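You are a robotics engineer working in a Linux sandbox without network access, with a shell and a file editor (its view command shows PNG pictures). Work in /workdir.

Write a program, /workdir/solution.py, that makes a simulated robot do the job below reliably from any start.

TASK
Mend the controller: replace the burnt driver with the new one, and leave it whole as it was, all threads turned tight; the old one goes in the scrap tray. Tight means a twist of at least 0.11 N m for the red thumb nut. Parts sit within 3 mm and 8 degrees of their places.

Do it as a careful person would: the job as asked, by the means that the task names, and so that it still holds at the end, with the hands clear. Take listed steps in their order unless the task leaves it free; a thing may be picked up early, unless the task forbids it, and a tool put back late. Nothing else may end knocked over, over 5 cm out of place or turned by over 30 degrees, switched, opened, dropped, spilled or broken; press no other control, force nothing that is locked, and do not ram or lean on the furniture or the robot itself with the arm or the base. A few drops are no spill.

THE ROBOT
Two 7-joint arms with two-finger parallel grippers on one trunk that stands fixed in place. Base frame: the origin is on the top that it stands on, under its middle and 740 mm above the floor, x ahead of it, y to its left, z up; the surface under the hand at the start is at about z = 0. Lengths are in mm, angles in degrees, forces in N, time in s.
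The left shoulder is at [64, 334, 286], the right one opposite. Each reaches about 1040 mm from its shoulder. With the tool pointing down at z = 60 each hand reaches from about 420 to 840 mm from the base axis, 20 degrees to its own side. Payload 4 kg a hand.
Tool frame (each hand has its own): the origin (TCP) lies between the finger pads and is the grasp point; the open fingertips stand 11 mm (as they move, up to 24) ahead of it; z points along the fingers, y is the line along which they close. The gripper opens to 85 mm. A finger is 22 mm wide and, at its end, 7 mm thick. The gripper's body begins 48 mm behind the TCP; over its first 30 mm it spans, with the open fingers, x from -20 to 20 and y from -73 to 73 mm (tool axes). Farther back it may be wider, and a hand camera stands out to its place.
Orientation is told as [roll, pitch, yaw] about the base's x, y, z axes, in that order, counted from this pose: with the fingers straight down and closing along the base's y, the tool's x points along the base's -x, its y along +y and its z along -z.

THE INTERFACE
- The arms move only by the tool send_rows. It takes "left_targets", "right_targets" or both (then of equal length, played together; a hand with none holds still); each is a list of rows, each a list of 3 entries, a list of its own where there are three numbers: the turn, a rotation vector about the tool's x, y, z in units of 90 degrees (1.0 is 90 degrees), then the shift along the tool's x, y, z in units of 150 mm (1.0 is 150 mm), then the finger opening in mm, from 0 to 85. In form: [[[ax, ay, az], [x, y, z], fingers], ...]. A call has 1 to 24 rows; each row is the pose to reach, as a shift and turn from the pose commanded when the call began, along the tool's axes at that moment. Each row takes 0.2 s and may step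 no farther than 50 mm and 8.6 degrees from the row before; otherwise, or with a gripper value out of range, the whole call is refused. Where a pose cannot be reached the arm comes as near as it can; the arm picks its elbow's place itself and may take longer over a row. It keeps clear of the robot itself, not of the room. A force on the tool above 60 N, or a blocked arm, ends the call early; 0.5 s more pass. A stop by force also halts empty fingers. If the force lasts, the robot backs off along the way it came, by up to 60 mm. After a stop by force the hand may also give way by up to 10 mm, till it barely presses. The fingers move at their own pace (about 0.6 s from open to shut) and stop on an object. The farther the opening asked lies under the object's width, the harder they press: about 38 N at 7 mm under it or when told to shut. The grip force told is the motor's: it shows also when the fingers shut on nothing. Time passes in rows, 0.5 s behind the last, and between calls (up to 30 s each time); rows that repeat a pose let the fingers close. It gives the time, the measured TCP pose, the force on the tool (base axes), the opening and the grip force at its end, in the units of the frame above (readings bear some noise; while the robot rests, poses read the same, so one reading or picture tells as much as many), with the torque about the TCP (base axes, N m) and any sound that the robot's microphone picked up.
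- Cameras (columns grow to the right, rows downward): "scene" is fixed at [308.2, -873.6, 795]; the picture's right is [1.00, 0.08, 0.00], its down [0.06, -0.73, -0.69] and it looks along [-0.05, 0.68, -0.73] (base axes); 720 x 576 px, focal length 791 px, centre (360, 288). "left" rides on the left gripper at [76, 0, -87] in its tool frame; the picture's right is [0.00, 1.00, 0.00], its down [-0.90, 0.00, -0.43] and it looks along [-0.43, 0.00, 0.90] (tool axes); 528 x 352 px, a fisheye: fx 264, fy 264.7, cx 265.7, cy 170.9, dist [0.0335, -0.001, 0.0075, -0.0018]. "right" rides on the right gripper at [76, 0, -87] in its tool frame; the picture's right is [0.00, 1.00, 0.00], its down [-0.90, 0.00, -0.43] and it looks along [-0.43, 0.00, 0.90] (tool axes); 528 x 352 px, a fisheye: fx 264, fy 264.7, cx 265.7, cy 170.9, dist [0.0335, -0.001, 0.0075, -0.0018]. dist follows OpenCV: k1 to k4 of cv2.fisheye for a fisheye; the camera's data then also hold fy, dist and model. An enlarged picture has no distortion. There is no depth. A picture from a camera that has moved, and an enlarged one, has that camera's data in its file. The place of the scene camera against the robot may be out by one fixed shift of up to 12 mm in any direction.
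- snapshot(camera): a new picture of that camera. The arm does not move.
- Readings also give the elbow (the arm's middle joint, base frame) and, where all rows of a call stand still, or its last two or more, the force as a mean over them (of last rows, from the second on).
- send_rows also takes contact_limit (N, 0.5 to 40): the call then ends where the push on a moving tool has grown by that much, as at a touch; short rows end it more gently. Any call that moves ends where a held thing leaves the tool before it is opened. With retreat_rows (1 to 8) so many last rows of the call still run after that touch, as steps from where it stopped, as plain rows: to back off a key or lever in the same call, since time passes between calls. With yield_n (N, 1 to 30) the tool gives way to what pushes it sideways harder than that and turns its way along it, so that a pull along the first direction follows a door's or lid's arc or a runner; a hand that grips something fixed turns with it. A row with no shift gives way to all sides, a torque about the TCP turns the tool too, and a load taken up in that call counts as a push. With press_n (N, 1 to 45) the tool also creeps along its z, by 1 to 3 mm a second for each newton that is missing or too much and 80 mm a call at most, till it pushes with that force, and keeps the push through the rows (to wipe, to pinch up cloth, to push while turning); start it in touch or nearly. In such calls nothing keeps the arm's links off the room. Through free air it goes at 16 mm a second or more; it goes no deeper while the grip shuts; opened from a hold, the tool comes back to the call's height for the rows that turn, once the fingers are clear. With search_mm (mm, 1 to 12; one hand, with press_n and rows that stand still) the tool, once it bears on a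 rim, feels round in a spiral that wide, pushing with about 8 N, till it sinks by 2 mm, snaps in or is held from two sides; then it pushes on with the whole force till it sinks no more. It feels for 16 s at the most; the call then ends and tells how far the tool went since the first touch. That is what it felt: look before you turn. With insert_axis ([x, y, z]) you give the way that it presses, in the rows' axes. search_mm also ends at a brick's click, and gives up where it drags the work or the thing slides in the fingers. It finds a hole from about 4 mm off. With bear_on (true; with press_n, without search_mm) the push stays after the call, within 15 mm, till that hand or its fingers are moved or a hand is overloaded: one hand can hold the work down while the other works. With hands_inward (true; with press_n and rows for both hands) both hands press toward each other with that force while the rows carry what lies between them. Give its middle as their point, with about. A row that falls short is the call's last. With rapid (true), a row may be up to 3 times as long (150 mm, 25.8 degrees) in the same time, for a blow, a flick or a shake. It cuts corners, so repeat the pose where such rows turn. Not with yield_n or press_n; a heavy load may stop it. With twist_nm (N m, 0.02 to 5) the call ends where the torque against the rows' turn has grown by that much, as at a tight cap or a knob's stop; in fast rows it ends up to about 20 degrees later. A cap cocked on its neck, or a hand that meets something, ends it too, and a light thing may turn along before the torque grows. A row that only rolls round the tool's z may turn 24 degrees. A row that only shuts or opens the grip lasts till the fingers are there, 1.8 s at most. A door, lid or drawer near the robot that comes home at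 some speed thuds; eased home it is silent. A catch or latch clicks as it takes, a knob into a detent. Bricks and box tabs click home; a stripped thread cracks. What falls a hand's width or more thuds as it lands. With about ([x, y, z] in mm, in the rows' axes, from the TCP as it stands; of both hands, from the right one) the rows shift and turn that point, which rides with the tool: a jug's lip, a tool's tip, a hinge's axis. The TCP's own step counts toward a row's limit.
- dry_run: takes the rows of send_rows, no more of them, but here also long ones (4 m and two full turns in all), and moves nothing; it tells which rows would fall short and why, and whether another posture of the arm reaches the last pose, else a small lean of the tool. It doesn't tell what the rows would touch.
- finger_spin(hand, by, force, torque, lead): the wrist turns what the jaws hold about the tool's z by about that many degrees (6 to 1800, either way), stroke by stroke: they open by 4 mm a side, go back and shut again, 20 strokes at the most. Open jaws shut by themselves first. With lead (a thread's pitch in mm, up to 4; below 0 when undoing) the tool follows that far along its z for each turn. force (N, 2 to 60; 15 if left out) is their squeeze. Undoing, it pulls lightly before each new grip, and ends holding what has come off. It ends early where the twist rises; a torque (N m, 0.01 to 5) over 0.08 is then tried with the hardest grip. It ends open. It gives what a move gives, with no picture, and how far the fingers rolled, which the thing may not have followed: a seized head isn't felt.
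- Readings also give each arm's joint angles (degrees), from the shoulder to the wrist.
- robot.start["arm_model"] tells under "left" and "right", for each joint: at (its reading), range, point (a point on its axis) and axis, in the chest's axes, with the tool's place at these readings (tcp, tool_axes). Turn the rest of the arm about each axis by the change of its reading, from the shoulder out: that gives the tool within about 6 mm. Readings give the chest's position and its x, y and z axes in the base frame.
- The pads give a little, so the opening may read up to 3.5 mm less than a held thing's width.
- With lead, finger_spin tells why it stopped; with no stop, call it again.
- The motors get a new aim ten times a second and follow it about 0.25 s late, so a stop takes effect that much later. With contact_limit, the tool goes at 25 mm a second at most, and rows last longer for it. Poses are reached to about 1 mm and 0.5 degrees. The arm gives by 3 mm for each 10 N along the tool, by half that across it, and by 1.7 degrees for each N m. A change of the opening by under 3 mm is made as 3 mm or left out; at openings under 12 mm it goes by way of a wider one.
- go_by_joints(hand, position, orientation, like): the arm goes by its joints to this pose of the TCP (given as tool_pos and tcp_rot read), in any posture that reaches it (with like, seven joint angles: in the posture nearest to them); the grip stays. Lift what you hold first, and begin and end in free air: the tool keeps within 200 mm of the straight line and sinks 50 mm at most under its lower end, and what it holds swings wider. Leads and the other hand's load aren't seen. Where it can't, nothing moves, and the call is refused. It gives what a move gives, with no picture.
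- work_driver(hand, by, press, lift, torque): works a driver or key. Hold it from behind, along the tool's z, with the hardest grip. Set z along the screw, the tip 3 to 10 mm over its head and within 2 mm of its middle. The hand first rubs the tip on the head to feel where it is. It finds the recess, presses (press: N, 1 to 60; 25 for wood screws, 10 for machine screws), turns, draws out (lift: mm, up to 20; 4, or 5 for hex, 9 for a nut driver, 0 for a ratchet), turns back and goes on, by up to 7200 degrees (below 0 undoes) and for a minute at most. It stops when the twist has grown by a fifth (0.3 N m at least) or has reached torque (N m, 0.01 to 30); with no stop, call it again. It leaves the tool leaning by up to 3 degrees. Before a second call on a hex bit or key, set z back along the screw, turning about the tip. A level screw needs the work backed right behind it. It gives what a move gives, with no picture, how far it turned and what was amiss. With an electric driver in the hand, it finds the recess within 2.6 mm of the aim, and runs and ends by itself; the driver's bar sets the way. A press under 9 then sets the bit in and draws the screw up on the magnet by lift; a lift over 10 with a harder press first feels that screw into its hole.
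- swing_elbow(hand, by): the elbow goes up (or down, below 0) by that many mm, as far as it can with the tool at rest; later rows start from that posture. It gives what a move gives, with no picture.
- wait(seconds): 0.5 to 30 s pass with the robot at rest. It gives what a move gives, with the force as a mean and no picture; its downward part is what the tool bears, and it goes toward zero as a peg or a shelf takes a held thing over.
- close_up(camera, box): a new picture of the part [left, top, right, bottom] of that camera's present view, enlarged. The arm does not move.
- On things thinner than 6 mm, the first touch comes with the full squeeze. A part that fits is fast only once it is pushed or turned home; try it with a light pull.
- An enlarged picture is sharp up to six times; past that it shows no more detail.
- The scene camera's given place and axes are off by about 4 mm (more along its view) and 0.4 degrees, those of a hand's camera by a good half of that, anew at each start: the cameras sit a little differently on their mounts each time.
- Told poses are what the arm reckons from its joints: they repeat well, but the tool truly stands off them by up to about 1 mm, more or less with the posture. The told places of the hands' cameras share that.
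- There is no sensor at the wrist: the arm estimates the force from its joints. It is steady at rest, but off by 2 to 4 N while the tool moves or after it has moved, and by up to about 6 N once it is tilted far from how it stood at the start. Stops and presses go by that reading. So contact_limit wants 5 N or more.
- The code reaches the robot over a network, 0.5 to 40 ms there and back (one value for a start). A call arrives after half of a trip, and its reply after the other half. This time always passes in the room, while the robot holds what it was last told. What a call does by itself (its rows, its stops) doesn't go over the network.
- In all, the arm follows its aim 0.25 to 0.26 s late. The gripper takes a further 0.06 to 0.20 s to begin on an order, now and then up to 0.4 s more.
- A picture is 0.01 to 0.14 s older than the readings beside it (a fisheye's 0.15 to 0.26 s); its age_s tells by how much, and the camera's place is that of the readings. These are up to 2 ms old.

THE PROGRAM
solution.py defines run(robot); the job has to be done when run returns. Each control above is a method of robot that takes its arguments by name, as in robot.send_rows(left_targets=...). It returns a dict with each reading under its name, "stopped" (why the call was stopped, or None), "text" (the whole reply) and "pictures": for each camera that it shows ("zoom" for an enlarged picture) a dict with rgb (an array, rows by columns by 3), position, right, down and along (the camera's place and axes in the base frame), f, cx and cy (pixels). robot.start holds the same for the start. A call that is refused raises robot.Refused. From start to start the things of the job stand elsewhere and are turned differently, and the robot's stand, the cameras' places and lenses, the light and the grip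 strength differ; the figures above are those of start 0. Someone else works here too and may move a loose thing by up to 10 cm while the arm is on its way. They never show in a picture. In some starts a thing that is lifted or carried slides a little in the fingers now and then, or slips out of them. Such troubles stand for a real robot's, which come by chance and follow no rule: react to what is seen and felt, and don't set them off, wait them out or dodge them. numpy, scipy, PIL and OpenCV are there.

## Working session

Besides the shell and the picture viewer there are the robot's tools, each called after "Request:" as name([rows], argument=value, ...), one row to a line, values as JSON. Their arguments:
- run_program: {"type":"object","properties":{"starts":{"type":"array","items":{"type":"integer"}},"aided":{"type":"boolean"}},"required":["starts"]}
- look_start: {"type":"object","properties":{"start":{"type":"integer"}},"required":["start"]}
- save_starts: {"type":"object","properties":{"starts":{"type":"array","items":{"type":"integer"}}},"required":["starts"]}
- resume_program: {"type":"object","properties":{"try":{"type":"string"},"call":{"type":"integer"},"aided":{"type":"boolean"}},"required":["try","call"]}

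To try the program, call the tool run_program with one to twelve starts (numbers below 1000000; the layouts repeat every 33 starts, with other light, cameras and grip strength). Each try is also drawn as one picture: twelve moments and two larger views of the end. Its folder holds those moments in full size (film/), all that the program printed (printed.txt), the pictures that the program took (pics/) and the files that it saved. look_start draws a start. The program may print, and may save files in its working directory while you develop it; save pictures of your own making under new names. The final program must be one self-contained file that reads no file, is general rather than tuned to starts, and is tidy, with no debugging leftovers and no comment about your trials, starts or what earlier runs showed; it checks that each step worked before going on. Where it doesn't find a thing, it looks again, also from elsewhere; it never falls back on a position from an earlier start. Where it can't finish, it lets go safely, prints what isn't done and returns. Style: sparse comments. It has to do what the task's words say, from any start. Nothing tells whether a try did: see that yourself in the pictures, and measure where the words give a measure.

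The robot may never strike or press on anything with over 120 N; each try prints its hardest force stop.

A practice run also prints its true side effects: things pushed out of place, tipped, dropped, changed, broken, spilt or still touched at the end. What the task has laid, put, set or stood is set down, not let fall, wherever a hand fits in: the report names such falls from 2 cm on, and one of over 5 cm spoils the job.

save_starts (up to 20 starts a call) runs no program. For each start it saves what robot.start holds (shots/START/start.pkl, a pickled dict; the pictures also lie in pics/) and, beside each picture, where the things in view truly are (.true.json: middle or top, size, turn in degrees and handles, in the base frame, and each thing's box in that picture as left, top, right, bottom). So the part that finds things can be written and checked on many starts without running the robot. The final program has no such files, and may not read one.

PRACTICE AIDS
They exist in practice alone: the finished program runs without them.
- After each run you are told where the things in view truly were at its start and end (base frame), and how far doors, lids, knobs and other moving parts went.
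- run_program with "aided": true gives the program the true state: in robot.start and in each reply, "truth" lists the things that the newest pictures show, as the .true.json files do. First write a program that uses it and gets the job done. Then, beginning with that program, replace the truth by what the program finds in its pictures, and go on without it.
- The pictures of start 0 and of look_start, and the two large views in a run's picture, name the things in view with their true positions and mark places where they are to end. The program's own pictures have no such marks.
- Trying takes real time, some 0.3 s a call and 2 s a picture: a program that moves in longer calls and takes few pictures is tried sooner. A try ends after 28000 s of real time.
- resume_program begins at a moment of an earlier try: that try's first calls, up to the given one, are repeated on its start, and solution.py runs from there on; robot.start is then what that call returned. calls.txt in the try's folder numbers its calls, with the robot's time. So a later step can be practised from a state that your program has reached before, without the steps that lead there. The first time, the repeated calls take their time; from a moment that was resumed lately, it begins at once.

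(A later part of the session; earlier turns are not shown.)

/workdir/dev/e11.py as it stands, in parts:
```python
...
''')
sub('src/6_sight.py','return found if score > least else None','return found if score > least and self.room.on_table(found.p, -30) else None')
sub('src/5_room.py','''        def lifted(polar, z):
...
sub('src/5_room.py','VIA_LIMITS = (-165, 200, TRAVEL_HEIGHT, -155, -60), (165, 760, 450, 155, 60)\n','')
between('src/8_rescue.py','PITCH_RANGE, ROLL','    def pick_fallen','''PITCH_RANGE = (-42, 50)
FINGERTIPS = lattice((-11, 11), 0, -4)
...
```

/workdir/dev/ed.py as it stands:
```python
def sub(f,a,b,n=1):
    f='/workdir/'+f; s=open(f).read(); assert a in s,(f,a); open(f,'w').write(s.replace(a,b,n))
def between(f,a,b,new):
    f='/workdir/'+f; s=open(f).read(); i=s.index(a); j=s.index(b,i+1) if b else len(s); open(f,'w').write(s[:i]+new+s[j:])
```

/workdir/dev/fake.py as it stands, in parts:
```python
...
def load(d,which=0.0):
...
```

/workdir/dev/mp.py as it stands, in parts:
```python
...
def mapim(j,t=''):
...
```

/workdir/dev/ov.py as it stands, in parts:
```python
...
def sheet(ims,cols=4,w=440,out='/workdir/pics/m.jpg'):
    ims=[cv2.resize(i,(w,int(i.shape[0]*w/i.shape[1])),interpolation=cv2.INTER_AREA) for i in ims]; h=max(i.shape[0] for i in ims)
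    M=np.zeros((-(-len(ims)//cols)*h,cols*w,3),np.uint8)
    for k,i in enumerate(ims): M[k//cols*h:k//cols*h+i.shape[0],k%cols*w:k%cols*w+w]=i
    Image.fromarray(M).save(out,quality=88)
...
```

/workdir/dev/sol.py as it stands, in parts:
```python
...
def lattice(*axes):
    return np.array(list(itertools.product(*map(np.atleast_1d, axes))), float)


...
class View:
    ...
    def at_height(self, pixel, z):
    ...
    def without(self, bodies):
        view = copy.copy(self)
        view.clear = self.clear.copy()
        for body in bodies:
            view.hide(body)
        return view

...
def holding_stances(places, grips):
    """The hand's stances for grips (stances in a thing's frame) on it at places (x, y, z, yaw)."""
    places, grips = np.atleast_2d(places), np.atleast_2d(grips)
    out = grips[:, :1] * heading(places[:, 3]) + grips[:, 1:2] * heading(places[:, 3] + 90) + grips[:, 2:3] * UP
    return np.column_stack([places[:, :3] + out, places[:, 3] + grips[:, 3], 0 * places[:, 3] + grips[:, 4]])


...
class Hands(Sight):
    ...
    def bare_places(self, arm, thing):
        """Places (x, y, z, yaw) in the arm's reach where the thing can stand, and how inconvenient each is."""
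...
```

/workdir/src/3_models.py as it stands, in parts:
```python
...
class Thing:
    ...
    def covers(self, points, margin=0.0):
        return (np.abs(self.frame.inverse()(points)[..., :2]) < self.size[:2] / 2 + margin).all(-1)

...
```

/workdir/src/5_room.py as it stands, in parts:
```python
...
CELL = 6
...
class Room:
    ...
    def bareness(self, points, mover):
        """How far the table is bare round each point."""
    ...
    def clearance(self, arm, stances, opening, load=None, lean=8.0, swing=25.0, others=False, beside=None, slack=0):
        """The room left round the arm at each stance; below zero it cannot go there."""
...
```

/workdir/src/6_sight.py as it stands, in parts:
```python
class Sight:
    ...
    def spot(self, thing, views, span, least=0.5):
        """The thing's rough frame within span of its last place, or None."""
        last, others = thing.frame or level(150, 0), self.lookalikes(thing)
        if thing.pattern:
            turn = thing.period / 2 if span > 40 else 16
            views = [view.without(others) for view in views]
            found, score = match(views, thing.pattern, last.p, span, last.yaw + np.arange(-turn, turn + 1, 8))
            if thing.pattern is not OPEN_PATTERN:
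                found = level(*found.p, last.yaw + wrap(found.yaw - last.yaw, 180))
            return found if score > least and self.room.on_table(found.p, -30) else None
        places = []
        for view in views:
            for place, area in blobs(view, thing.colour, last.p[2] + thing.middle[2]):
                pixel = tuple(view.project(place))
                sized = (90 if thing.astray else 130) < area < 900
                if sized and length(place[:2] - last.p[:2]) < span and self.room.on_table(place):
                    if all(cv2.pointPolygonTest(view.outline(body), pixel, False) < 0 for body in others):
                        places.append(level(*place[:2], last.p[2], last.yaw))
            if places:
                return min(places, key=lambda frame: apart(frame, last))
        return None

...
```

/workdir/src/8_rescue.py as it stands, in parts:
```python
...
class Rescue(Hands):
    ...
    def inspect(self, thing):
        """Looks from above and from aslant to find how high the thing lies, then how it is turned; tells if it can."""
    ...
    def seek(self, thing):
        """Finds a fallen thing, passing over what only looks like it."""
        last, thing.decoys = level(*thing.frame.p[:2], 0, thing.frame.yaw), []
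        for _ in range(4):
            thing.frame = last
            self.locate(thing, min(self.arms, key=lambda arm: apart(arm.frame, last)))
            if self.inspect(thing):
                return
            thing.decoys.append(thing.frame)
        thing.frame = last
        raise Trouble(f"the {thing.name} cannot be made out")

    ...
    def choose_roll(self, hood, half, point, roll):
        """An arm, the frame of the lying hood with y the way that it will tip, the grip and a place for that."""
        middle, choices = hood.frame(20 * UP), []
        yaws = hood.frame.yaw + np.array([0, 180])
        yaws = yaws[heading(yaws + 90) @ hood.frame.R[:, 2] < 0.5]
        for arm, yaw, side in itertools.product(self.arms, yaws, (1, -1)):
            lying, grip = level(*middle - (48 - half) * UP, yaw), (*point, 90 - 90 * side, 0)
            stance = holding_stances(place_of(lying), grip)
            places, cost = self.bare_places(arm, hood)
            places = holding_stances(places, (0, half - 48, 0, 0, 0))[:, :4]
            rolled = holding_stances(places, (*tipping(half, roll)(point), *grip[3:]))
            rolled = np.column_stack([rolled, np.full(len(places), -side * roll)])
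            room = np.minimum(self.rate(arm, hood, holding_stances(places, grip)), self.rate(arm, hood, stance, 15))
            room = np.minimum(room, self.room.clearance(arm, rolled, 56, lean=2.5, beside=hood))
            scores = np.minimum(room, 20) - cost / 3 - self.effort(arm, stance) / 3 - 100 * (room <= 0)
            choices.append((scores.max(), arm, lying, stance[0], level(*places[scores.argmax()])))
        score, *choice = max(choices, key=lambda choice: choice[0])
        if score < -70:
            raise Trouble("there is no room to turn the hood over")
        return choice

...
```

```bash
cd /workdir; cat src/5_room.py
```

```text
TRAVEL_HEIGHT, REST_HEIGHT = 110.0, 370.0
CELL = 6
BALL = np.vstack([drum(0, 0, 0, 1, 10), drum(0, 0, (-0.7, 0.7), 0.7, 8), UP, -UP])
CAMERA_POST = np.vstack([chain((-10, 0, 115), (-150, 0, 725), 23, 26), chain((-100, 0, 790), (-160, 0, 780), 65, 2),
                         chain((-85, 14, 95), (52, 14, 95), 18, 9), chain((-85, -14, 95), (52, -14, 95), 18, 9),
                         chain((0, 0, 15), (0, 0, 55), 46, 3)])
LEAFLET_FACE = on_leaflet(lattice(np.linspace(-202, 202, 9), np.linspace(20, 280, 6)))


def outside(*depths):
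    """Distance from a convex body, given how far beyond each of its faces a point lies."""
    depths = np.stack(depths, -1)
    return length(np.maximum(depths, 0)) + np.minimum(depths.max(-1), 0)


def gap_between(balls, others):
    low, high = balls[..., :3].min((0, 1)) - 200, balls[..., :3].max((0, 1)) + 200
    gap = np.full(len(balls), 200.0)
    for other in others[((others[:, :3] > low) & (others[:, :3] < high)).all(1)]:
        gap = np.minimum(gap, (length(balls[..., :3] - other[:3]) - balls[..., 3]).min(1) - other[3])
    return gap


class Room:
    """What stands round the arms: where the table is bare and where a hand may go."""

    def __init__(self, arms, things):
        self.arms, self.things = arms, things
        self.fixed = np.vstack([CAMERA_POST] + [arm.foot for arm in arms])
        self.cells = floor_grid((150, 0), 900, CELL)
        self.table, self.bare, self.seen = (np.zeros(self.cells.shape[:2], bool) for _ in range(3))
        self.visited = np.vstack([self.fixed] + [arm.balls() for arm in arms])
        self.leaflet = self.walls = self.rim = None
        self.bumps = []
        # Until the leaflet is measured, the arms stay above its top.
        self.lowest = 280
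        self.random = np.random.default_rng(0)

    def partner(self, arm):
        return self.arms[arm is self.arms[0]]

    def mask_robot(self, view, viewer=None):
        for ball in np.vstack([self.fixed] + [arm.balls() for arm in self.arms if arm is not viewer]):
            if view.camera.inverse()(ball[:3])[2] > ball[3]:
                view.hide(ball[:3] + ball[3] * BALL)
        return view

    def note(self, view):
        """Adds a wide view to the map of the table."""
        vote = votes([view.without([self.leaflet(LEAFLET_FACE)] if self.leaflet else [])], "table", self.cells)
        vote[length(self.cells - view.camera.p) > 3 * view.camera.p[2]] = 0
        self.seen |= vote != 0
        self.table |= cv2.morphologyEx((vote > 0.3).astype(np.uint8), cv2.MORPH_OPEN, np.ones((3, 3))) > 0
        self.bare = self.table & (vote > -0.6)
        _, labels, stats, _ = cv2.connectedComponentsWithStats(self.table.astype(np.uint8))
        wide = self.cells[self.table & (stats[labels, cv2.CC_STAT_AREA] > 150)]
        feet = [arm.shoulder for arm in self.arms] + [np.zeros(3)]
        self.rim = cv2.convexHull(np.vstack([wide, *feet])[:, :2].astype(np.float32))[:, 0]
        self.place_walls()

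    def map_anew(self, views):
        self.table[:] = False
        for view in views:
            self.note(view)

    def place_walls(self):
        """A wall may stand anywhere behind the leaflet, beyond the table seen so far."""
        angles = np.arange(0, 360, 15) if self.leaflet is None else self.leaflet.yaw + 90 + np.arange(-21, 22, 3)
        normals = heading(angles)
        reached, *bumped = ((balls[:, :3] @ normals.T + balls[:, 3:]).max(0) for balls in (self.visited, *self.bumps))
        seen = np.min([(self.rim @ normals[:, :2].T).max(0)] + [extent - 30 for extent in bumped], 0)
        self.walls = normals, np.maximum(seen, reached + 15)

    def note_bump(self, arm):
        """What an arm meets behind the leaflet is taken for a wall."""
        if self.leaflet and self.leaflet.inverse()(arm.frame.p)[1] > 0:
            self.bumps.append(arm.balls())
            self.place_walls()

    def on_table(self, point, margin=0):
        if self.leaflet and (np.abs(self.leaflet.inverse()(point)[:2]) < (195, 85)).all():
            return False
        return cv2.pointPolygonTest(self.rim, (float(point[0]), float(point[1])), True) > margin

    def bareness(self, points, mover):
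        """How far the table is bare round each point."""
        free = self.bare.copy() if mover.held else self.table | mover.covers(self.cells, 25)
        for thing in self.things:
            if thing is not mover and thing.frame is not None and not thing.fitted:
                free &= ~thing.covers(self.cells, 12)
        index = np.clip(np.rint((points - self.cells[0, 0]) / CELL).astype(int), 0, len(free) - 1)
        return CELL * cv2.distanceTransform(free.astype(np.uint8), cv2.DIST_L2, 5)[index[..., 0], index[..., 1]]

    def clearance(self, arm, stances, opening, load=None, lean=8.0, swing=25.0, others=False, beside=None, slack=0):
        """The room left round the arm at each stance; below zero it cannot go there."""
        stances = np.atleast_2d(stances)
        hand, links, whole = arm.balls_at(stances, opening, load, swing)
        partner = self.partner(arm)
        points, radii = whole[..., :3], whole[..., 3]
        gaps = [(lean + slack - arm.posture(stances)[1]) * 8, 2 * arm.joint_room(stances),
                gap_between(hand, self.fixed), gap_between(links, CAMERA_POST),
                gap_between(whole, partner.foot) - 15 + slack, (points[..., 2] - radii).min(1) - self.lowest,
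                ((self.walls[1] - points @ self.walls[0].T).min(-1) - radii).min(1) - 10]
        if self.leaflet:
            x, y, z = np.moveaxis(self.leaflet.inverse()(points), -1, 0)
            slant = np.maximum.reduce([(-96 - y + 0.53 * z) / 1.132, (y - 100 + 0.19 * z) / 1.018, z - 268])
            gaps.append((outside(np.abs(x) - 210, slant) - radii).min(1) - 10)
        if others:
            # The robot keeps its elbows clear by itself, so their near misses count for little.
            gap = gap_between(whole, partner.balls()) - 10
            gaps += [np.maximum(gap, gap / 4), gap_between(hand, partner.balls()) - 10]
        for thing in self.things if beside else ():
            if thing is not beside and thing.frame is not None:
                depths = np.abs(thing.frame.inverse()(hand[..., :3]) - thing.size * UP / 2) - thing.size / 2
                gap = (outside(*np.moveaxis(depths, -1, 0)) - hand[..., 3]).min(1) + 3
                gaps.append(np.where(thing.covers(stances[:, :3]), np.inf, gap))
        return np.min(gaps, 0)

    def route(self, arm, goal, opening):
        """Stances, a row apart, that lead round the arm's foot and over the work to the goal."""
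        if self.clearance(arm, goal, opening, arm.load, others=True, slack=15) < -8:
            raise Trouble(f"the {arm.side} arm has no room there")
        first, last = arm.here, arm.polar(goal)
        ends = self.clearance(arm, [arm.stance, goal], opening, arm.load, others=True)
        height = max(TRAVEL_HEIGHT, 85 - arm.load.held.p[2] if arm.load else 0)
        limits = (-165, 200, height, -155, -60), (165, 760, 450, 155, 60)

        def lifted(polar, z=height):
            return np.array([*polar[:2], max(polar[2], z), *polar[3:]])

        def rows(vias):
            corners = [first, lifted(first), *vias, lifted(last), last]
            path = [first[None]]
            for a, b in zip(corners, corners[1:]):
                turn, out, up, twist, pitch = b - a
                travel = length(np.array([np.radians(turn) * max(a[1], b[1]), out, up]))
                n = int(np.ceil(max(travel / 36, np.hypot(turn + twist, pitch) / 7.2, abs(twist) / 11) - 0.01))
                path.append(np.linspace(a, b, n + 1)[1:])
            return arm.unpolar(np.vstack(path))

        def judged(vias):
            """How much room the way lacks in all, and the least that it has."""
            fine = np.repeat(rows(vias), 2, 0)
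            room = self.clearance(arm, (fine[1:] + fine[:-1]) / 2, opening, arm.load, others=True)
            count = np.arange(len(room))
            wanted = np.minimum(12, np.minimum(ends[0] + count, ends[1] + count[::-1])) - 2
            return length(np.maximum(wanted - room, 0)), room.min(), vias

        a, b = lifted(first), lifted(last)
        plans = [np.linspace(a, b, 5)[1:4]] + [np.linspace(lifted(a, z), lifted(b, z), 3) for z in (200, REST_HEIGHT)]
        for mix in itertools.product((0, 1), (0, 1), (0, 1), (0, 0.5, 1), (0.5,)):
            via = a + (b - a) * mix
            plans.append(np.array([(a + via) / 2, via, (via + b) / 2]))
        for z, early, late in itertools.product((200, REST_HEIGHT), (-25, 0, 25), (-25, 0, 25)):
            vias = np.linspace(lifted(a, z), lifted(b, z), 4)
            vias[:, :2] = (a[0] + early, a[1]), (a[0] + early, 230), (b[0] + late, 230), (b[0] + late, b[1])
            plans.append(vias)
        plans.sort(key=lambda vias: len(rows(vias)))
        best = judged(plans.pop(0))
        for count in range(600):
            lack, least, vias = best
            if lack == 0 or count > 200 and least > min(3, ends.min()):
                break
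            nudge = self.random.normal(size=(self.random.choice((1, len(vias))), 5)) * (15, 80, 60, 50, 5)
            nudge *= self.random.random() * (self.random.random(nudge.shape) < 0.4) * 2
            vias = plans.pop(0) if plans else np.clip(vias + nudge, *limits)
            best = min(best, judged(vias), key=lambda result: result[0])
        if best[1] < min(0, ends.min()) - 3:
            raise Trouble(f"the {arm.side} arm has no clear way there")
        return rows(best[2])[1:]

    def lookouts(self, arm, points, normal):
        """Stances from which the hand's camera sees these points of a surface, with the share that each sees."""
        low = max(210, self.lowest + 32)
        polars = self.random.uniform((-150, 200, low, -140, 0), (150, 640, 360, 140, 0), (2500, 5))
        stances = arm.unpolar(polars)
        stances = stances[length(stances[:, None, :2] - points[:, :2]).min(1) < 260][:500]
        if len(stances):
            stances = stances[self.clearance(arm, stances, 85, lean=4) > 25]
        shares = []
        for stance in stances:
            camera = level(*stance[:4]) @ arm.mount
            pixels = arm.lens.pixels(camera.inverse()(points)) / arm.lens.size
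            rays, balls = points - camera.p, self.fixed[:, :3] - camera.p
            nearest = rays[:, None] * np.clip(rays @ balls.T / length(rays)[:, None] ** 2, 0, 1)[..., None]
            unblocked = (length(nearest - balls) > self.fixed[:, 3] + 8).all(1)
            inside = ((pixels > (0.12, 0.05)) & (pixels < (0.88, 0.58))).all(1)
            facing = ramp(-rays @ normal / length(rays), 0.1, 0.55)
            shares.append((unblocked * inside * facing * ramp(length(rays), 1100, 300)).mean())
        return stances, np.array(shares)
```

```bash
cd /workdir; cat src/2_views.py; grep -n "FALLEN_HOOD_PATTERN" -B1 -A6 src/3_models.py; sed -n '/^class Thing/,/^class Controller/p;/^class Hood/,/^class Nut/p' src/3_models.py
```

```text
TABLE_GREEN = 0.12


class View:
    """A picture, the camera that took it, and what of it the robot hides."""

    def __init__(self, picture, camera=None, cast=0.0):
        self.rgb = picture["rgb"]
        axes = np.array([picture[k] for k in ("right", "down", "along")], float).T
        self.camera = camera or Frame(picture["position"], axes)
        self.focal = np.array([picture["f"], picture.get("fy", picture["f"])], float)
        self.centre = np.array([picture["cx"], picture["cy"]], float)
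        self.fisheye = picture["dist"] if picture.get("model") == "fisheye" else None
        self.size = np.array(self.rgb.shape[1::-1])
        self.clear = np.ones(self.rgb.shape[:2], np.float32)
        self.cast, self.colours = cast, None

    def bent(self, angle):
        return angle * np.polyval([*self.fisheye[::-1], 1], angle ** 2)

    def pixels(self, local):
        across = length(local[..., :2]) + 1e-9
        if self.fisheye is None:
            scale = 1 / np.maximum(local[..., 2], 0.05 * across)
        else:
            scale = self.bent(np.minimum(np.arctan2(across, local[..., 2]), 1.6)) / across
        return self.centre + self.focal * local[..., :2] * scale[..., None]

    def project(self, points):
        return self.pixels(self.camera.inverse()(points))

    def at_height(self, pixel, z):
        flat = (np.asarray(pixel, float) - self.centre) / self.focal
        if self.fisheye is not None:
            angles = np.linspace(0, 1.5, 300)
            radius = length(flat) + 1e-9
            flat = flat * (np.tan(np.interp(radius, self.bent(angles), angles)) / radius)[..., None]
        ray = flat @ self.camera.R[:, :2].T + self.camera.R[:, 2]
        return self.camera.p + ray * ((z - self.camera.p[2]) / np.minimum(ray[..., 2], -0.05))[..., None]

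    def scale(self, point):
        """Pixels to a millimetre there."""
        local = self.camera.inverse()(point)
        return self.focal[0] / max(local[2] if self.fisheye is None else length(local), 1)

    def outline(self, points):
        return cv2.convexHull(self.project(points).astype(np.float32))[:, 0]

    def hide(self, points):
        if self.camera.inverse()(points)[:, 2].max() > 0:
            cv2.fillConvexPoly(self.clear, self.outline(points).astype(np.int32), 0)

    def without(self, bodies):
        view = copy.copy(self)
        view.clear = self.clear.copy()
        for body in bodies:
            view.hide(body)
        return view

    def colour(self, name):
        """How much each pixel, from 0 to 1, has that colour."""
        if self.colours is None:
            self.colours = colour_maps(self.rgb, self.clear, self.cast)
        return self.colours[name]

    def read(self, name, points):
        return sample(self.colour(name), self.project(points))

    def balance(self):
        """Learns the camera's green cast from the table, the greenest of the wide surfaces, if that is in view."""
        casts = self.colour("greenish") + self.cast - TABLE_GREEN
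        casts = casts[(self.clear > 0) & (self.colour("light") > -0.5) & (casts < 0.09)]
        if len(casts) > 0.1 * self.clear.size:
            cast = float(np.median(casts[casts > np.percentile(casts, 91) - 0.035]))
            if cast > self.cast - 0.045:
                self.cast, self.colours = cast, None


def colour_maps(rgb, clear, cast):
    smooth = cv2.GaussianBlur(rgb.astype(np.float32), (0, 0), 0.8)
    r, g, b = np.moveaxis(np.log(smooth + 10) - np.float32((0, cast, 0)), -1, 0)
    light = smooth.max(-1)
    light = light / np.percentile(light[clear > 0] if clear.any() else light, 70)
    greenish = cv2.GaussianBlur(g - np.maximum((r + b) / 2, r - 0.19), (0, 0), 1.0)
    maps = {
        "red": ramp(r - np.maximum(g, b), 0.25, 0.55) * ramp(g - b, 0.5, 0.35),
        "purple": ramp(np.minimum(r, b) - g, 0.04, 0.2) * ramp(b - g, 0.1, 0.3) * ramp(b - r, -0.2, -0.05),
        "yellow": ramp(np.minimum(r, g) - b, 0.22, 0.42) * ramp(r - g, -0.15, -0.05) * ramp(light, 0.35, 0.6),
        "blue": ramp(b - r, 0.25, 0.55) * ramp(g - r, 0.0, 0.15),
        "green": ramp(g - np.maximum(r, b), 0.2, 0.4),
        "table": ramp(greenish, 0.06, 0.1) * ramp(greenish, 0.32, 0.24) * ramp(light, 0.25, 0.4),
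        "light": np.log(light + 0.1),
        "greenish": greenish,
    }
    plain = 1 - np.maximum.reduce([maps[k] for k in ("red", "purple", "yellow", "blue", "green", "table")])
    maps["plain"] = plain
    maps["pale"] = plain * ramp(light, 0.6, 0.85)
    maps["dark"] = plain * ramp(light, 0.8, 0.55) * clear
    maps["shade"], maps["any"] = -maps["light"], 2 * maps["light"]
    return {name: image.astype(np.float32) for name, image in maps.items()}


def sample(image, pixels):
    grid = (pixels - 0.5).astype(np.float32).reshape(len(pixels), -1, 2)
    return cv2.remap(image, grid[..., 0], grid[..., 1], cv2.INTER_LINEAR).reshape(pixels.shape[:-1])


def blobs(view, colour, z):
    """Patches of a colour, as their place at height z and their area in mm2."""
    mask = (view.colour(colour) > 0.5).astype(np.uint8)
    gap = 2 * int(max(view.scale(view.at_height(view.size / 2, z)), 1)) + 1
    mask = cv2.morphologyEx(mask, cv2.MORPH_CLOSE, np.ones((gap, gap), np.uint8))
    _, _, stats, middles = cv2.connectedComponentsWithStats(mask)
    found = []
    for count, middle in zip(stats[1:, cv2.CC_STAT_AREA], middles[1:]):
        if count >= 10:
            place = view.at_height(middle + 0.5, z)
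            found.append((place, count / view.scale(place) ** 2))
    return found


def floor_grid(centre, span, step, z=0.0):
    ticks = np.arange(-round(span / step), round(span / step) + 1) * step
    x, y = np.meshgrid(centre[0] + ticks, centre[1] + ticks, indexing="ij")
    return np.stack([x, y, np.full(x.shape, z)], -1)


def votes(views, colour, points):
    """+1 where the points show the colour, -1 where they show another, 0 where unseen."""
    total = seen = 0
    for view in views:
        pixels = view.project(points)
        clear = sample(view.clear, pixels)
        total = total + clear * (2 * sample(view.colour(colour), pixels) - 1)
        seen = seen + clear
    return total / np.maximum(seen, 1)


def sweep(views, pattern, centre, span, step, yaws):
    """Tries a pattern of coloured points at every place and yaw; gives the best with its score."""
    pad = int(max(length(points[:, :2]).max() for points, _, _ in pattern) / step) + 2
    n = 2 * round(span / step) + 1
    layers = {}
    for points, colour, _ in pattern:
        for z in set(points[:, 2]):
            if (colour, z) not in layers:
                grid = floor_grid(centre, (n // 2 + pad) * step, step, centre[2] + z)
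                layers[colour, z] = votes(views, colour, grid)
    whole = sum(abs(weight) for _, _, weight in pattern)
    best = (None, -2.0)
    for yaw in yaws:
        score = np.zeros((n, n), np.float32)
        turn = spin(yaw * UP).T / step
        for points, colour, weight in pattern:
            cells = np.rint(points @ turn).astype(int) + pad
            part = sum(layers[colour, z][i:i + n, j:j + n] for (i, j, _), z in zip(cells, points[:, 2]))
            score += part * (weight / len(points) / whole)
        i, j = np.unravel_index(cv2.GaussianBlur(score, (0, 0), 0.7).argmax(), score.shape)
        if score[i, j] > best[1]:
            place = centre + step * np.array([i - n // 2, j - n // 2, 0])
            best = (level(*place, yaw), float(score[i, j]))
    return best


def match(views, pattern, centre, span, yaws, step=5):
    rough, _ = sweep(views, pattern, np.asarray(centre, float), span, step, yaws)
    return sweep(views, pattern, rough.p, 2 * step, 1.5, rough.yaw + np.arange(-6, 6.1, 1))


def edge_probes(view, parts, frame):
    """Points along the outlines of convex parts: place in the part, pixel, outward normal, part."""
    found = []
    hulls = [view.outline(frame(points)) for points, _ in parts]
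    for k, (points, colour) in enumerate(parts):
        if colour is None:
            continue
        ring = points[cv2.convexHull(view.project(frame(points)).astype(np.float32), returnPoints=False)[:, 0]]
        for a, b in zip(ring, np.roll(ring, -1, 0)):
            ends = view.project(frame([a, b]))
            n = int(np.clip(length(ends[1] - ends[0]) / 7, 1, 24))
            local = a + (b - a) * ((np.arange(n) + 1) / (n + 1))[:, None]
            pixel = view.project(frame(local))
            along = view.project(frame(local + (b - a) * 0.01)) - pixel
            normal = along[:, ::-1] * (1, -1) / (length(along)[:, None] + 1e-12)
            for row in zip(local, pixel, normal):
                outside = tuple(row[1] + row[2])
                covers = (hull for m, hull in enumerate(hulls) if m < k or m > k and parts[m][1] == colour)
                if all(cv2.pointPolygonTest(hull, outside, False) < 0 for hull in covers):
                    found.append((*row, k))
    return [np.array(column) for column in zip(*found)]


def edge_offsets(view, colour, pixel, normal, reach):
    """How far out along each normal the colour ends; NaN where it shows no end, and whether in view."""
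    steps = np.arange(-np.ceil(reach) - 2, np.ceil(reach) + 2.1, 0.5)
    line = pixel[:, None] + normal[:, None] * steps[:, None]
    values = sample(view.colour(colour), line)
    clear = sample(view.clear, line) > 0.99
    fall = (values[:, :-8] - values[:, 8:]) * (clear[:, :-8] & clear[:, 8:])
    fall = np.abs(fall) if colour == "any" else fall
    steps = steps[4:-4]
    peak = (np.minimum(fall, 0.6 + 0.2 * fall) * (1 - 0.3 * np.abs(steps) / steps[-1])).argmax(1)
    near = np.maximum(fall, 0) ** 3 * (np.abs(steps - steps[peak, None]) <= 2.5)
    offset = (near * steps).sum(1) / (near.sum(1) + 1e-12)
    return np.where(fall.max(1) > 0.25, offset, np.nan), clear[:, len(clear[0]) // 2]


def fit(view, parts, guess, freedom, reaches=(4, 2.5, 1.5, 0.8, 0.6)):
    """Pulls a model's outlines onto the picture's edges; gives its frame and the share of them that agree.

    Parts are convex, listed from front to back. Freedom is how far the guess may be
    off along and about the base's axes; reaches are the search ranges, round by round.
    """
    frame, moved, share = guess, np.zeros(6), 0.0
    freedom = np.asarray(freedom, float)
    if freedom.ndim == 1:
        freedom = np.diag(freedom)
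    scale = view.scale(guess.p)
    for reach in reaches:
        reach = max(reach * scale, 2.0)
        probes = edge_probes(view, parts, frame)
        if not probes:
            return frame, 0.0
        local, pixel, normal, index = probes
        offset, seen = np.zeros(len(local)), np.zeros(len(local), bool)
        for k in set(index):
            own = index == k
            offset[own], seen[own] = edge_offsets(view, parts[k][1], pixel[own], normal[own], reach)
        good = seen & np.isfinite(offset)
        if good.sum() < 8:
            return frame, 0.0
        world, pixel, normal, offset = frame(local[good]), pixel[good], normal[good], offset[good]
        slope = np.stack([((view.project(world + 0.01 * e) - pixel) * normal).sum(1) * 100 for e in np.eye(3)], 1)
        slope = np.hstack([slope, np.radians(np.cross(world - frame.p, slope))]) @ freedom
        noise, step = max(0.4 * scale, 1.5), np.zeros(6)
        for width in (1.0, 0.6, 0.4, 0.3):
            weight = 1 / (1 + ((offset - slope @ step) / (width * reach)) ** 2) ** 2 / noise ** 2
            step = np.linalg.solve((slope.T * weight) @ slope + np.eye(6), (slope.T * weight) @ offset - moved)
        moved += step
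        change = freedom @ step
        frame = Frame(frame.p + change[:3], spin(change[3:]) @ frame.R)
        agree = np.abs(offset - slope @ step) < max(0.6 * scale, 1.3)
        share = agree.sum() / max(seen.sum(), 0.3 * len(seen))
    return frame, float(share)


def best_fit(view, thing, guesses, *options, enough=0.93):
    """Fits a thing from one guess after another; gives the best frame and its share."""
    best = (None, 0.0)
    for guess in guesses:
        result = fit(view, thing.parts_in(view, guess), guess, *options)
        best = max(best, result, key=lambda one: one[1])
        if best[1] > enough:
            break
    return best


def round_about(frame, distance):
    return [frame] + [frame.shifted(distance * heading(angle)) for angle in range(0, 360, 60)]
20-HOOD_FRINGE = np.vstack([lattice((-50, 0, 50), (-50, -36, 36, 50), 34), lattice((-90, -76, 76, 90), (-15, 15), 34)])
21:FALLEN_HOOD_PATTERN = [
22-    (HOOD_BULK, "plain", 1.5), (HOOD_BULK[HOOD_BULK[:, 0] != 0], "pale", 1),
23-    (HOOD_FRINGE, "pale", -1.3), (HOOD_FRINGE, "table", 0.7),
24-]
25-TERMINALS = lattice((-39, -32, -25, -7, 0, 7, 25, 32, 39), (33, 39), 24)
26-CLOSED_PATTERN = [
27-    (np.vstack([drum(x, 0, 66, 5, 3) for x in (-STUD_X, STUD_X)]), "red", 2),
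--
164-    def pattern(self):
165:        return FALLEN_HOOD_PATTERN if self.astray else HOOD_PATTERN
166-
167-    def parts(self, eye):
168-        if eye[2] < 55:
169-            return HOOD_PARTS[1:]
170-        return HOOD_PARTS if self.fitted else HOLE_PARTS + HOOD_PARTS
171-
class Thing:
    """Something on the table: where it was last seen, how to find it and how to hold it."""

    pattern = colour = None
    period, likeness = 360, 0.6
    handle, grip_yaws, opening, squeeze = (0, 0, 0), (0, 180), 85, 0
    balls = np.zeros((0, 4))
    footprint = [(0, 40)]
    # How it may lie after a fall: on the table, and on top of something.
    tips = leans = ()
    yaws, grip_axes = range(0, 360, 20), range(0, 360, 90)

    def __init__(self, name, size):
        self.name, self.size = name, np.array(size, float)
        self.frame = self.held = None
        self.middle = 0.6 * self.size * UP
        self.astray, self.decoys = False, []

    @property
    def fitted(self):
        """Whether it sits on the controller."""
        return self.frame is not None and self.held is None and not self.astray and self.frame.p[2] > 8

    def box(self, margin=0.0):
        x, y, z = self.size / (2, 2, 1) + margin
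        return lattice((-x, x), (-y, y), (-margin, z))

    def covers(self, points, margin=0.0):
        return (np.abs(self.frame.inverse()(points)[..., :2]) < self.size[:2] / 2 + margin).all(-1)

    def parts(self, eye):
        return []

    def parts_in(self, view, frame):
        return self.parts(frame.inverse()(view.camera.p))

    def evidence(self, view, frame):
        """How much the picture, apart from its edges, speaks for the thing lying at that frame."""
        canvas = np.zeros_like(view.clear)
        for points, colour in self.parts_in(view, frame)[::-1]:
            cv2.fillConvexPoly(canvas, view.outline(frame(points)).astype(np.int32), float(colour == self.colour))
        return (canvas * (2 * view.colour(self.colour) - 1)).sum() / view.scale(frame.p) ** 2 / 300

    @property
    def corners(self):
        return np.vstack([points for points, _ in self.parts(-UP)] + [(0, 0, 0)])


class Tray(Thing):
    pattern, colour, period = TRAY_PATTERN, "red", 180

    def __init__(self):
        super().__init__("scrap tray", (110, 85, 28))


class Controller(Thing):
class Hood(Thing):
    period = 180
    handle, opening, squeeze = (0, 0, 22), 78, 50
    balls = np.array([(x, 0, 0, 37) for x in (-48, 0, 48)], float)
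    footprint = [(-45, 46), (0, 52), (45, 46)]
    tips, yaws, grip_axes = lattice((0, -90, 90, 180), 0, 0), (0, -6, 6), (90, 270)
    leans = lattice((0, -25, 25, -55, 55), (0, -18, 18), 0)

    def __init__(self):
        super().__init__("hood", (136, 56, 40))

    @property
    def pattern(self):
        return FALLEN_HOOD_PATTERN if self.astray else HOOD_PATTERN

    def parts(self, eye):
        if eye[2] < 55:
            return HOOD_PARTS[1:]
        return HOOD_PARTS if self.fitted else HOLE_PARTS + HOOD_PARTS

    def evidence(self, view, frame):
        """The fan and the vents show as stripes on the faces that look toward the camera."""
        eye, score = frame.inverse()(view.camera.p), 0
        for y, z, normal in ((5, 40, UP), (28, 24, (0, 1, 0)), (-28, 24, (0, -1, 0))):
            if (eye - (0, y, z)) @ normal > 0.3 * length(eye):
                line = view.read("light", frame(lattice(np.linspace(-30, 30, 50), y, z)))
                score += ramp(np.abs(np.diff(line)).mean(), 0.04, 0.1) - 0.6
        return score


class Nut(Thing):
```

```bash
cd /workdir; cat dev/mp.py | head -40; ls runs/045_start149/v | sed -n '18,200p' | tr '\n' ' '; ls runs/045_start149/*.pkl; ls -t dev/*.py | head -40 | tr '\n' ' '; cat dev/hooddrops.py; head -30 dev/ov.py
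```

```text
from fake import *
def mapim(j,t=''):
    r=j.room; im=np.zeros((*r.table.shape,3),np.uint8); im[r.table]=(60,90,60); im[r.bare]=(110,170,110); im=cv2.resize(im,None,fx=3,fy=3,interpolation=cv2.INTER_NEAREST)
    px=lambda p:((np.atleast_2d(p)[:,1::-1]-r.cells[0,0,1::-1])/2+1).astype(np.int32)
    for th in j.things:
        if th.frame is not None: cv2.polylines(im,[cv2.convexHull(px(th.frame(th.box())))],True,(255,255,0),1)
    if r.leaflet: cv2.polylines(im,[cv2.convexHull(px(r.leaflet(LEAFLET_FACE)))],True,(255,255,255),1)
    for b in r.fixed: cv2.circle(im,tuple(map(int,px(b)[0])),int(b[3]/2),(255,80,80),1)
    for a in j.arms:
        for b in a.balls(): cv2.circle(im,tuple(map(int,px(b)[0])),int(b[3]/2),(80,120,255),1)
    n,d=r.walls; out=((r.cells@n.T)>d).any(-1); im[cv2.resize(out.astype(np.uint8),None,fx=3,fy=3,interpolation=0)>0]+=np.uint8([70,0,0])
    im=np.ascontiguousarray(im[::-1,::-1][120:-150]); cv2.putText(im,t,(5,25),0,.9,(255,255,255),2); return im
if __name__=='__main__':
    sheet([mapim(load(d),d) for d in sys.argv[1:]]+[np.array(Image.open(f'/workdir/shots/{int(d.split("start")[1])%33}/pics/000_scene.png').convert('RGB'))[:504] for d in sys.argv[1:]],len(sys.argv)-1,600)
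0105_scene.pkl 0113_hood.pkl 0117_heldhood.pkl 0119_scene.pkl 0121_wide.pkl 0122_scene.pkl 0124_insphood.pkl 0126_insphood.pkl 0127_wide.pkl 0128_scene.pkl 0130_insphood.pkl 0132_insphood.pkl 0151_wide.pkl 0152_scene.pkl 0155_insphood.pkl 0158_insphood.pkl 0159_wide.pkl 0160_scene.pkl 0162_wide.pkl 0164_insphood.pkl 0166_insphood.pkl 0167_wide.pkl 0168_scene.pkl 0170_wide.pkl 0176_wide.pkl 0177_scene.pkl 0179_wide.pkl 0181_wide.pkl 0183_wide.pkl 0185_wide.pkl 0187_wide.pkl 0193_wide.pkl 0194_scene.pkl 0196_insphood.pkl 0198_insphood.pkl 0207_wide.pkl 0208_scene.pkl 0211_insphood.pkl 0213_insphood.pkl 0214_wide.pkl 0215_scene.pkl 0217_insphood.pkl 0219_insphood.pkl 0220_wide.pkl 0221_scene.pkl 0223_wide.pkl 0225_wide.pkl 0227_wide.pkl 0229_wide.pkl 0231_insphood.pkl 0233_insphood.pkl 0234_wide.pkl 0235_scene.pkl 0237_wide.pkl 0239_wide.pkl 0241_wide.pkl 0243_wide.pkl 0246_wide.pkl 0248_wide.pkl 0249_wide.pkl 0250_scene.pkl 0251_wide.pkl 0252_scene.pkl runs/045_start149/route_248.pkl
runs/045_start149/route_250.pkl
runs/045_start149/route_252.pkl
runs/045_start149/state_0.pkl
runs/045_start149/state_111.pkl
runs/045_start149/state_12.pkl
runs/045_start149/state_69.pkl
dev/sol.py dev/hook.py dev/nst2.py dev/nst.py dev/nip2.py dev/nip.py dev/nut.py dev/sum.py dev/q0.py dev/t50.py dev/surv.py dev/st3.py dev/st2.py dev/res.py dev/q3b.py dev/q3.py dev/t39.py dev/t38.py dev/t37.py dev/t36.py dev/t35.py dev/t34.py dev/t33.py dev/drops2.py dev/t32.py dev/hooddrops.py dev/t29.py dev/t31.py dev/t27.py dev/e11.py dev/t30.py dev/ov.py dev/e10.py dev/t28.py dev/e9.py dev/t26.py dev/t25.py dev/mp.py dev/e5.py dev/drops.py def _steps(s):
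    rng = np.random.default_rng(int(abs(s.arms[0].frame.p[0]) * 10) + 1); hood = s.hood
    def drop():
        s.controller.pattern = HOODED_PATTERN if hood.fitted else OPEN_PATTERN
        if hood.fitted:
            arm = s.grip_hood(); s.lift(arm); over = True
        else:
            over = True
            arm = s.fetch(hood, dict.fromkeys(s.arms, place_of(s.hood_seat())) if over else None)
            if over: s.hover(arm, s.holding_at(arm, s.hood_seat()), height=72)
        arm.rise(110 - arm.frame.p[2] if over else rng.uniform(50, 80))
        st = arm.stance
        if over: arm.line(arm.frame @ level(*rng.normal(size=2) * 14, 0, rng.normal() * 10))
        else:
            rolls = np.array([-1, 1]) * rng.uniform(40, 55); room = s.room.clearance(arm, np.array([np.r_[st, r] for r in rolls]), 85)
            if room.max() > 5: arm.line(arm.frame @ Frame((0, 0, 0), spin((rolls[room.argmax()], 0, 0))))
        log('PRINT drop', over); arm.fingers(85); arm.send([arm.frame] * 3); arm.rise(30); arm.line(arm.frame_at(st + (0, 0, 30, 0, 0)))
        try: s.check_hold(arm)
        except Trouble: pass
    return [('survey', s.survey)] + [('off', lambda: s.unscrew(s.nuts[0])), ('off', lambda: s.unscrew(s.nuts[1]))] + [('drop', drop)] * 4 + [('end', lambda: 0)]
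Job.steps = _steps
import sys,pickle; sys.path.insert(0,'/workdir/dev')
from sol import *
from PIL import Image
np.set_printoptions(precision=2,suppress=True,linewidth=200)
def overlay(v,parts,f,text=''):
    im=v.rgb.copy(); im[v.clear<.5]=(im[v.clear<.5]*.7+(0,0,60)).astype(np.uint8)
    if f is not None:
        pr=edge_probes(v,parts,f)
        if pr:
            for u in pr[1]: cv2.circle(im,(int((u[0]-.5)*4),int((u[1]-.5)*4)),5,(0,255,255),-1,cv2.LINE_AA,2)
    cv2.putText(im,text,(3,16),0,.55,(255,255,0),1); return im
def sheet(ims,cols=4,w=440,out='/workdir/pics/m.jpg'):
    ims=[cv2.resize(i,(w,int(i.shape[0]*w/i.shape[1])),interpolation=cv2.INTER_AREA) for i in ims]; h=max(i.shape[0] for i in ims)
    M=np.zeros((-(-len(ims)//cols)*h,cols*w,3),np.uint8)
    for k,i in enumerate(ims): M[k//cols*h:k//cols*h+i.shape[0],k%cols*w:k%cols*w+w]=i
    Image.fromarray(M).save(out,quality=88)
def bundle(data,pf,x0,sig,fr,reaches=(2,1.2,.8,.6,.5,.4,.4),names=None):
    """data: list of (view,frame[,extra]); pf(x,frame,view,*extra)->parts with fixed topology"""
    x=np.array(x0,float); sig=np.array(sig,float); F=[d[1] for d in data]; fr=np.array(fr,float); mv=np.zeros((len(F),6)); n=len(x)
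    for reach in reaches:
        rows=[];rhs=[]
        for i,d in enumerate(data):
            v=d[0]; f=F[i]; parts=pf(x,f,v,*d[2:]); sc=v.scale(f.p); local,pix,nor,idx=edge_probes(v,parts,f)
            dparts=[pf(x+.01*e,f,v,*d[2:]) for e in np.eye(n)]
            for k in set(idx):
                o=idx==k; off,seen=edge_offsets(v,parts[k][1],pix[o],nor[o],max(reach*sc,2)); g=seen&np.isfinite(off)
                if not g.any(): continue
                L=local[o][g]; w=f(L); u=pix[o][g]; nn=nor[o][g]
                S=np.stack([((v.project(w+.01*e)-u)*nn).sum(1)*100 for e in np.eye(3)],1)
                P=parts[k][0]; ri=cv2.convexHull(v.project(f(P)).astype(np.float32),returnPoints=False)[:,0]; rj=np.roll(ri,-1)
```

```bash
cd /workdir/dev; sed -n '/^def load/,/^def /p' ov.py fake.py | head -50; cat > t60.py <<'EOF'
from mp import *
import ov,io,zlib
def loadp(f):
    import sol
    class U(pickle.Unpickler):
        def persistent_load(p,n): return getattr(sol,n)
    return U(io.BytesIO(zlib.decompress(pickle.load(open(f,'rb'))))).load()
if __name__=='__main__':
    j=loadp('/workdir/runs/045_start149/state_111.pkl'); j2=loadp('/workdir/runs/045_start149/route_248.pkl')
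    sheet([mapim(j)[150:550,400:900],mapim(j2)[150:550,400:900]],2,600)
EOF
python3 t60.py; cp ../pics/m.jpg ../pics/m1.jpg; cd ..; python3 dev/ov.py 4 400 045:149:0152* 045:149:0155* 045:149:0158* 045:149:0207* 045:149:0211* 045:149:0213* 045:149:0217* 045:149:0219*
```

```text
def load(d,which=0.0):
    fs=sorted(glob.glob(f'/workdir/runs/{d}/state_*.pkl'),key=lambda f:int(f.split('_')[-1][:-4]))
    o=state(fs[1]); FR.start=pickle.load(open(f'/workdir/shots/{int(d.split("start")[1])%33}/start.pkl','rb')); j=Fake(FR); j.which=which; j.moves=[]
    for a,b in zip(j.arms,o.arms):
        for k in ('frame','reply','order','mount'): setattr(a,k,getattr(b,k))
    for a,b in zip(j.things,o.things): a.frame=b.frame
    for k in ('table','bare','seen','leaflet','walls','rim'): setattr(j.room,k,getattr(o.room,k))
    j.hood_yaw=j.controller.frame.yaw; j.hood.frame=j.hood_seat()
    return j
def sim(j,verbose=False):
```

View /workdir/pics/m1.jpg

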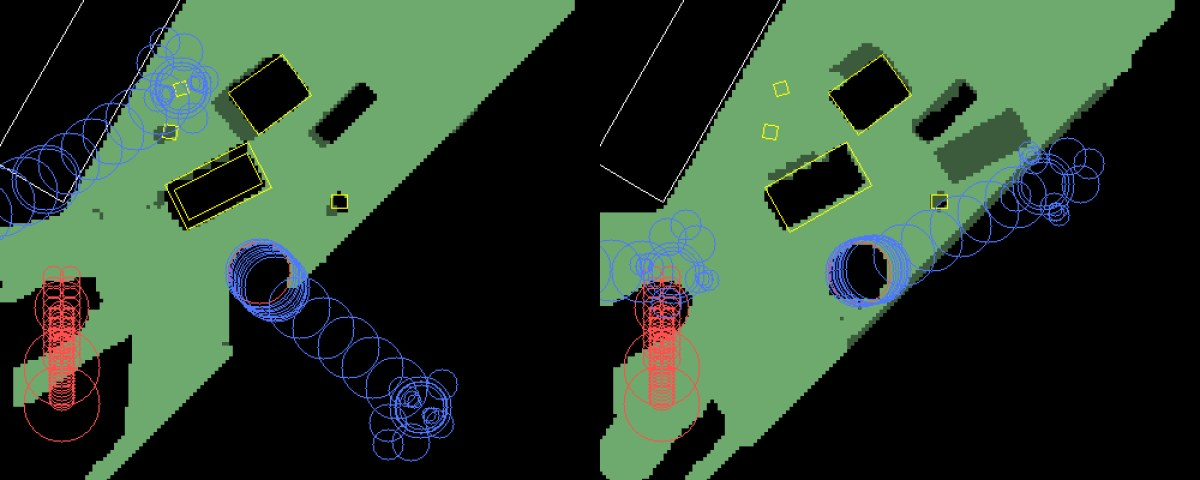

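View /workdir/pics/m.jpg

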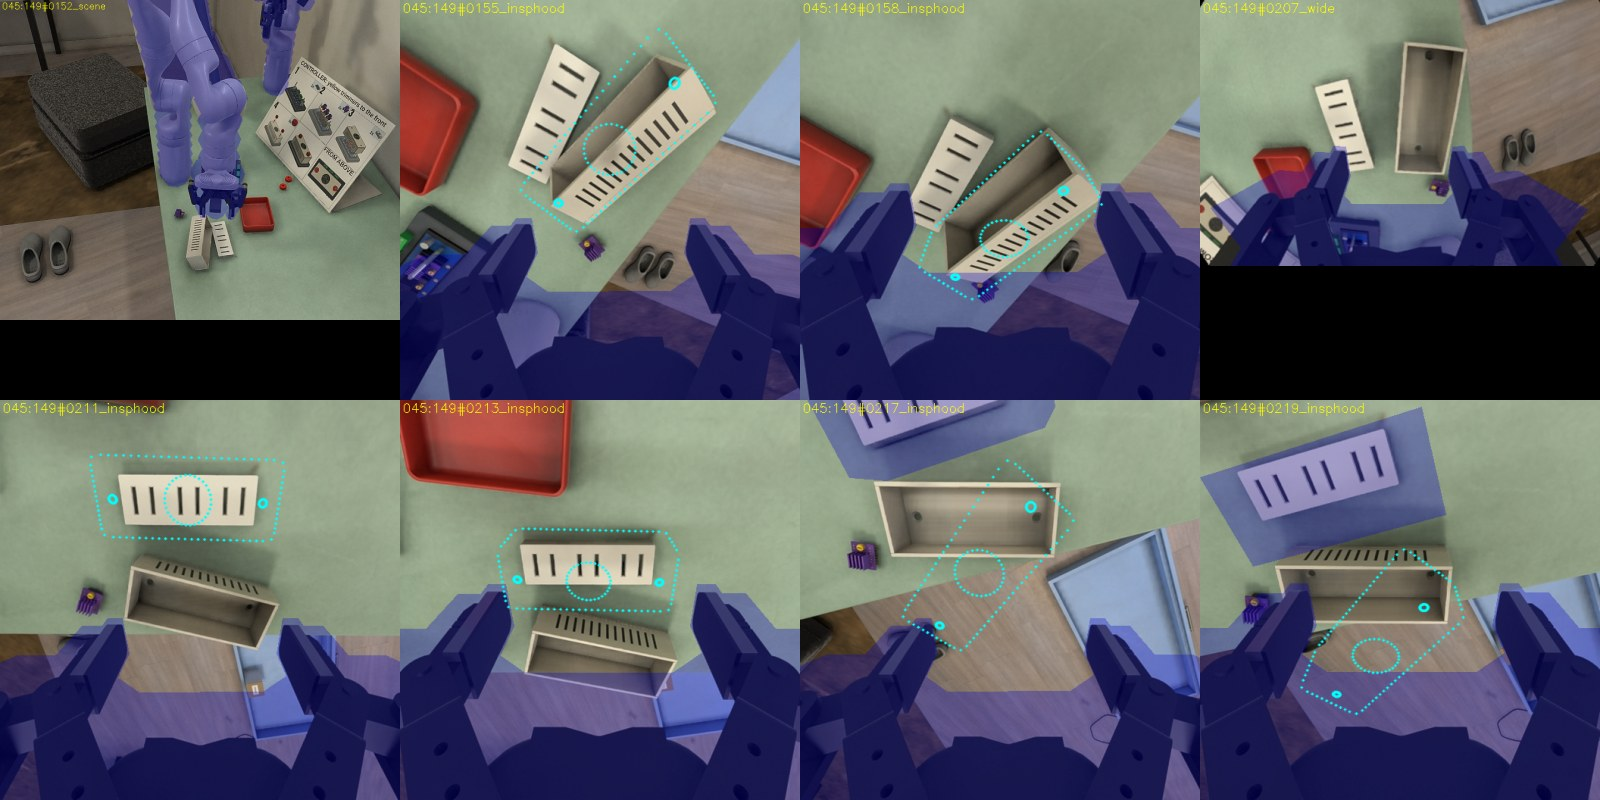

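```bash
cd /workdir; python3 - <<'EOF'
import sys; sys.path.insert(0,'dev')
from ed import *
f='src/5_room.py'
sub(f, "        self.table, self.bare, self.seen = (np.zeros(self.cells.shape[:2], bool) for _ in range(3))",
 "        self.table, self.bare, self.seen, self.taken = (np.zeros(self.cells.shape[:2], bool) for _ in range(4))")
sub(f, '''        self.bare = self.table & (vote > -0.6)
''', '''        self.bare = self.table & (vote > -0.6)
        self.taken |= (vote < -0.6) & (not any(thing.astray for thing in self.things))
''')
sub(f, "        self.table[:] = False\n", "        self.table[:] = self.taken[:] = False\n")
sub(f, '''    def note(self, view):''', '''    def mask_fixtures(self, view):
        """A copy of the view without what stood beside the work before anything fell, and without the floor."""
        fixtures, view = self.taken & ~self.table, view.without([])
        for thing in self.things:
            if thing.frame and not thing.astray:
                fixtures &= ~thing.covers(self.cells, 30)
        pixels = np.stack(np.meshgrid(*map(np.arange, view.size)), -1) + 0.5
        view.clear[fixtures[self.index(view.at_height(pixels, 0))]] = 0
        return view

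    def index(self, points):
        index = np.clip(np.rint((points - self.cells[0, 0]) / CELL).astype(int), 0, len(self.cells) - 1)
        return index[..., 0], index[..., 1]

    def note(self, view):''')
between(f, "        index = np.clip(np.rint((points - self.cells[0, 0]) / CELL).astype(int), 0, len(free) - 1)", "    def clearance(", '''        return CELL * cv2.distanceTransform(free.astype(np.uint8), cv2.DIST_L2, 5)[self.index(points)]

''')
sub('src/6_sight.py', '''            views = [view.without(others) for view in views]
''', '''            views = [(self.room.mask_fixtures(view) if thing.astray else view).without(others) for view in views]
''')
f='src/8_rescue.py'
sub(f, '''            if self.inspect(thing):
                return
            thing.decoys.append(thing.frame)''', '''            with contextlib.suppress(Trouble):
                if self.inspect(thing):
                    return
            thing.decoys.append(thing.frame)''')
sub(f, '''            places, cost = self.bare_places(arm, hood)
''', '''            places, cost = self.bare_places(arm, hood)
            swept = [holding_stances(places, corner)[:, :3] for corner in lattice((-68, 0, 68), (-48, 48), 0, 0, 0)]
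            cost -= 2 * np.minimum(self.room.bareness(np.array(swept), hood).min(0), 36)
''')
sub('src/3_models.py', "    leans = lattice((0, -25, 25, -55, 55), (0, -18, 18), 0)", "    leans = np.vstack([lattice((0, -25, 25, -55, 55), (0, -18, 18), 0), lattice((-105, 105), 0, 0)])")
EOF
sed -n 15,24p src/3_models.py; python3 dev/build.py hook; sed -n '/^def loadv/,$p' dev/ov.py | head -30; tail -22 dev/ov.py
```

```text
HOOD_PATTERN = [
    (HOOD_TOP, "pale", 2), (drum(0, 0, 40, 24, 8), "pale", 1), (FAN, "dark", 2),
    (np.vstack([lattice((-50, 50), (-50, 50), 0), lattice((-90, 90), (-15, 15), 0)]), "pale", -1),
]
HOOD_BULK = lattice((-60, -45, -30, 0, 30, 45, 60), (-15, 0, 15), 42)
HOOD_FRINGE = np.vstack([lattice((-50, 0, 50), (-50, -36, 36, 50), 34), lattice((-90, -76, 76, 90), (-15, 15), 34)])
FALLEN_HOOD_PATTERN = [
    (HOOD_BULK, "plain", 1.5), (HOOD_BULK[HOOD_BULK[:, 0] != 0], "pale", 1),
    (HOOD_FRINGE, "pale", -1.3), (HOOD_FRINGE, "table", 0.7),
]
import glob
def lv(f):
    d,k=pickle.load(open(f,'rb')); v=View.__new__(View); v.cast=0.0; v.__dict__.update(d); v.rgb=cv2.imdecode(d['rgb'],1); v.clear=cv2.imdecode(d['clear'],0).astype(np.float32); v.camera=Frame(*d['camera'])
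    for n in ('frame','hand','mount','place'):
        if k.get(n): k[n]=Frame(*k[n])
    v.k=k; v.name=f.split('runs/')[-1].replace('_start',':').replace('/v/','#').replace('.pkl',''); return v
def parts_of(v,f=None):
    k=v.k['kind'].replace('held','').replace('insp',''); f=f or v.k['frame']; eye=f.inverse()(v.camera.p)
    if k.startswith('controller'):
        c=Controller(); c.filled=v.k['filled']; c.pattern=OPEN_PATTERN if 'open' in k else HOODED_PATTERN; return c.parts(eye)
    return {'thumb':Nut(0),'hood':Hood(),'new':Driver('','purple'),'burnt':Driver('','dark'),'scrap':Tray()}[k].parts(eye)
def show(f):
    v=lv(f)
    return overlay(v,parts_of(v),v.k['frame'],v.name) if v.k.get('frame') else overlay(v,None,None,v.name)
if __name__=='__main__':
    fs=[f for a in sys.argv[3:] for f in sorted(glob.glob('/workdir/runs/%s_start%s/v/*%s*.pkl'%tuple(a.split(':'))))]
    sheet([show(f) for f in fs],int(sys.argv[1]),int(sys.argv[2]))
def state(f):
    import io,zlib,sol
    class U(pickle.Unpickler):
        def persistent_load(p,n): return getattr(sol,n)
    return U(io.BytesIO(zlib.decompress(pickle.load(open(f,'rb'))))).load()
```

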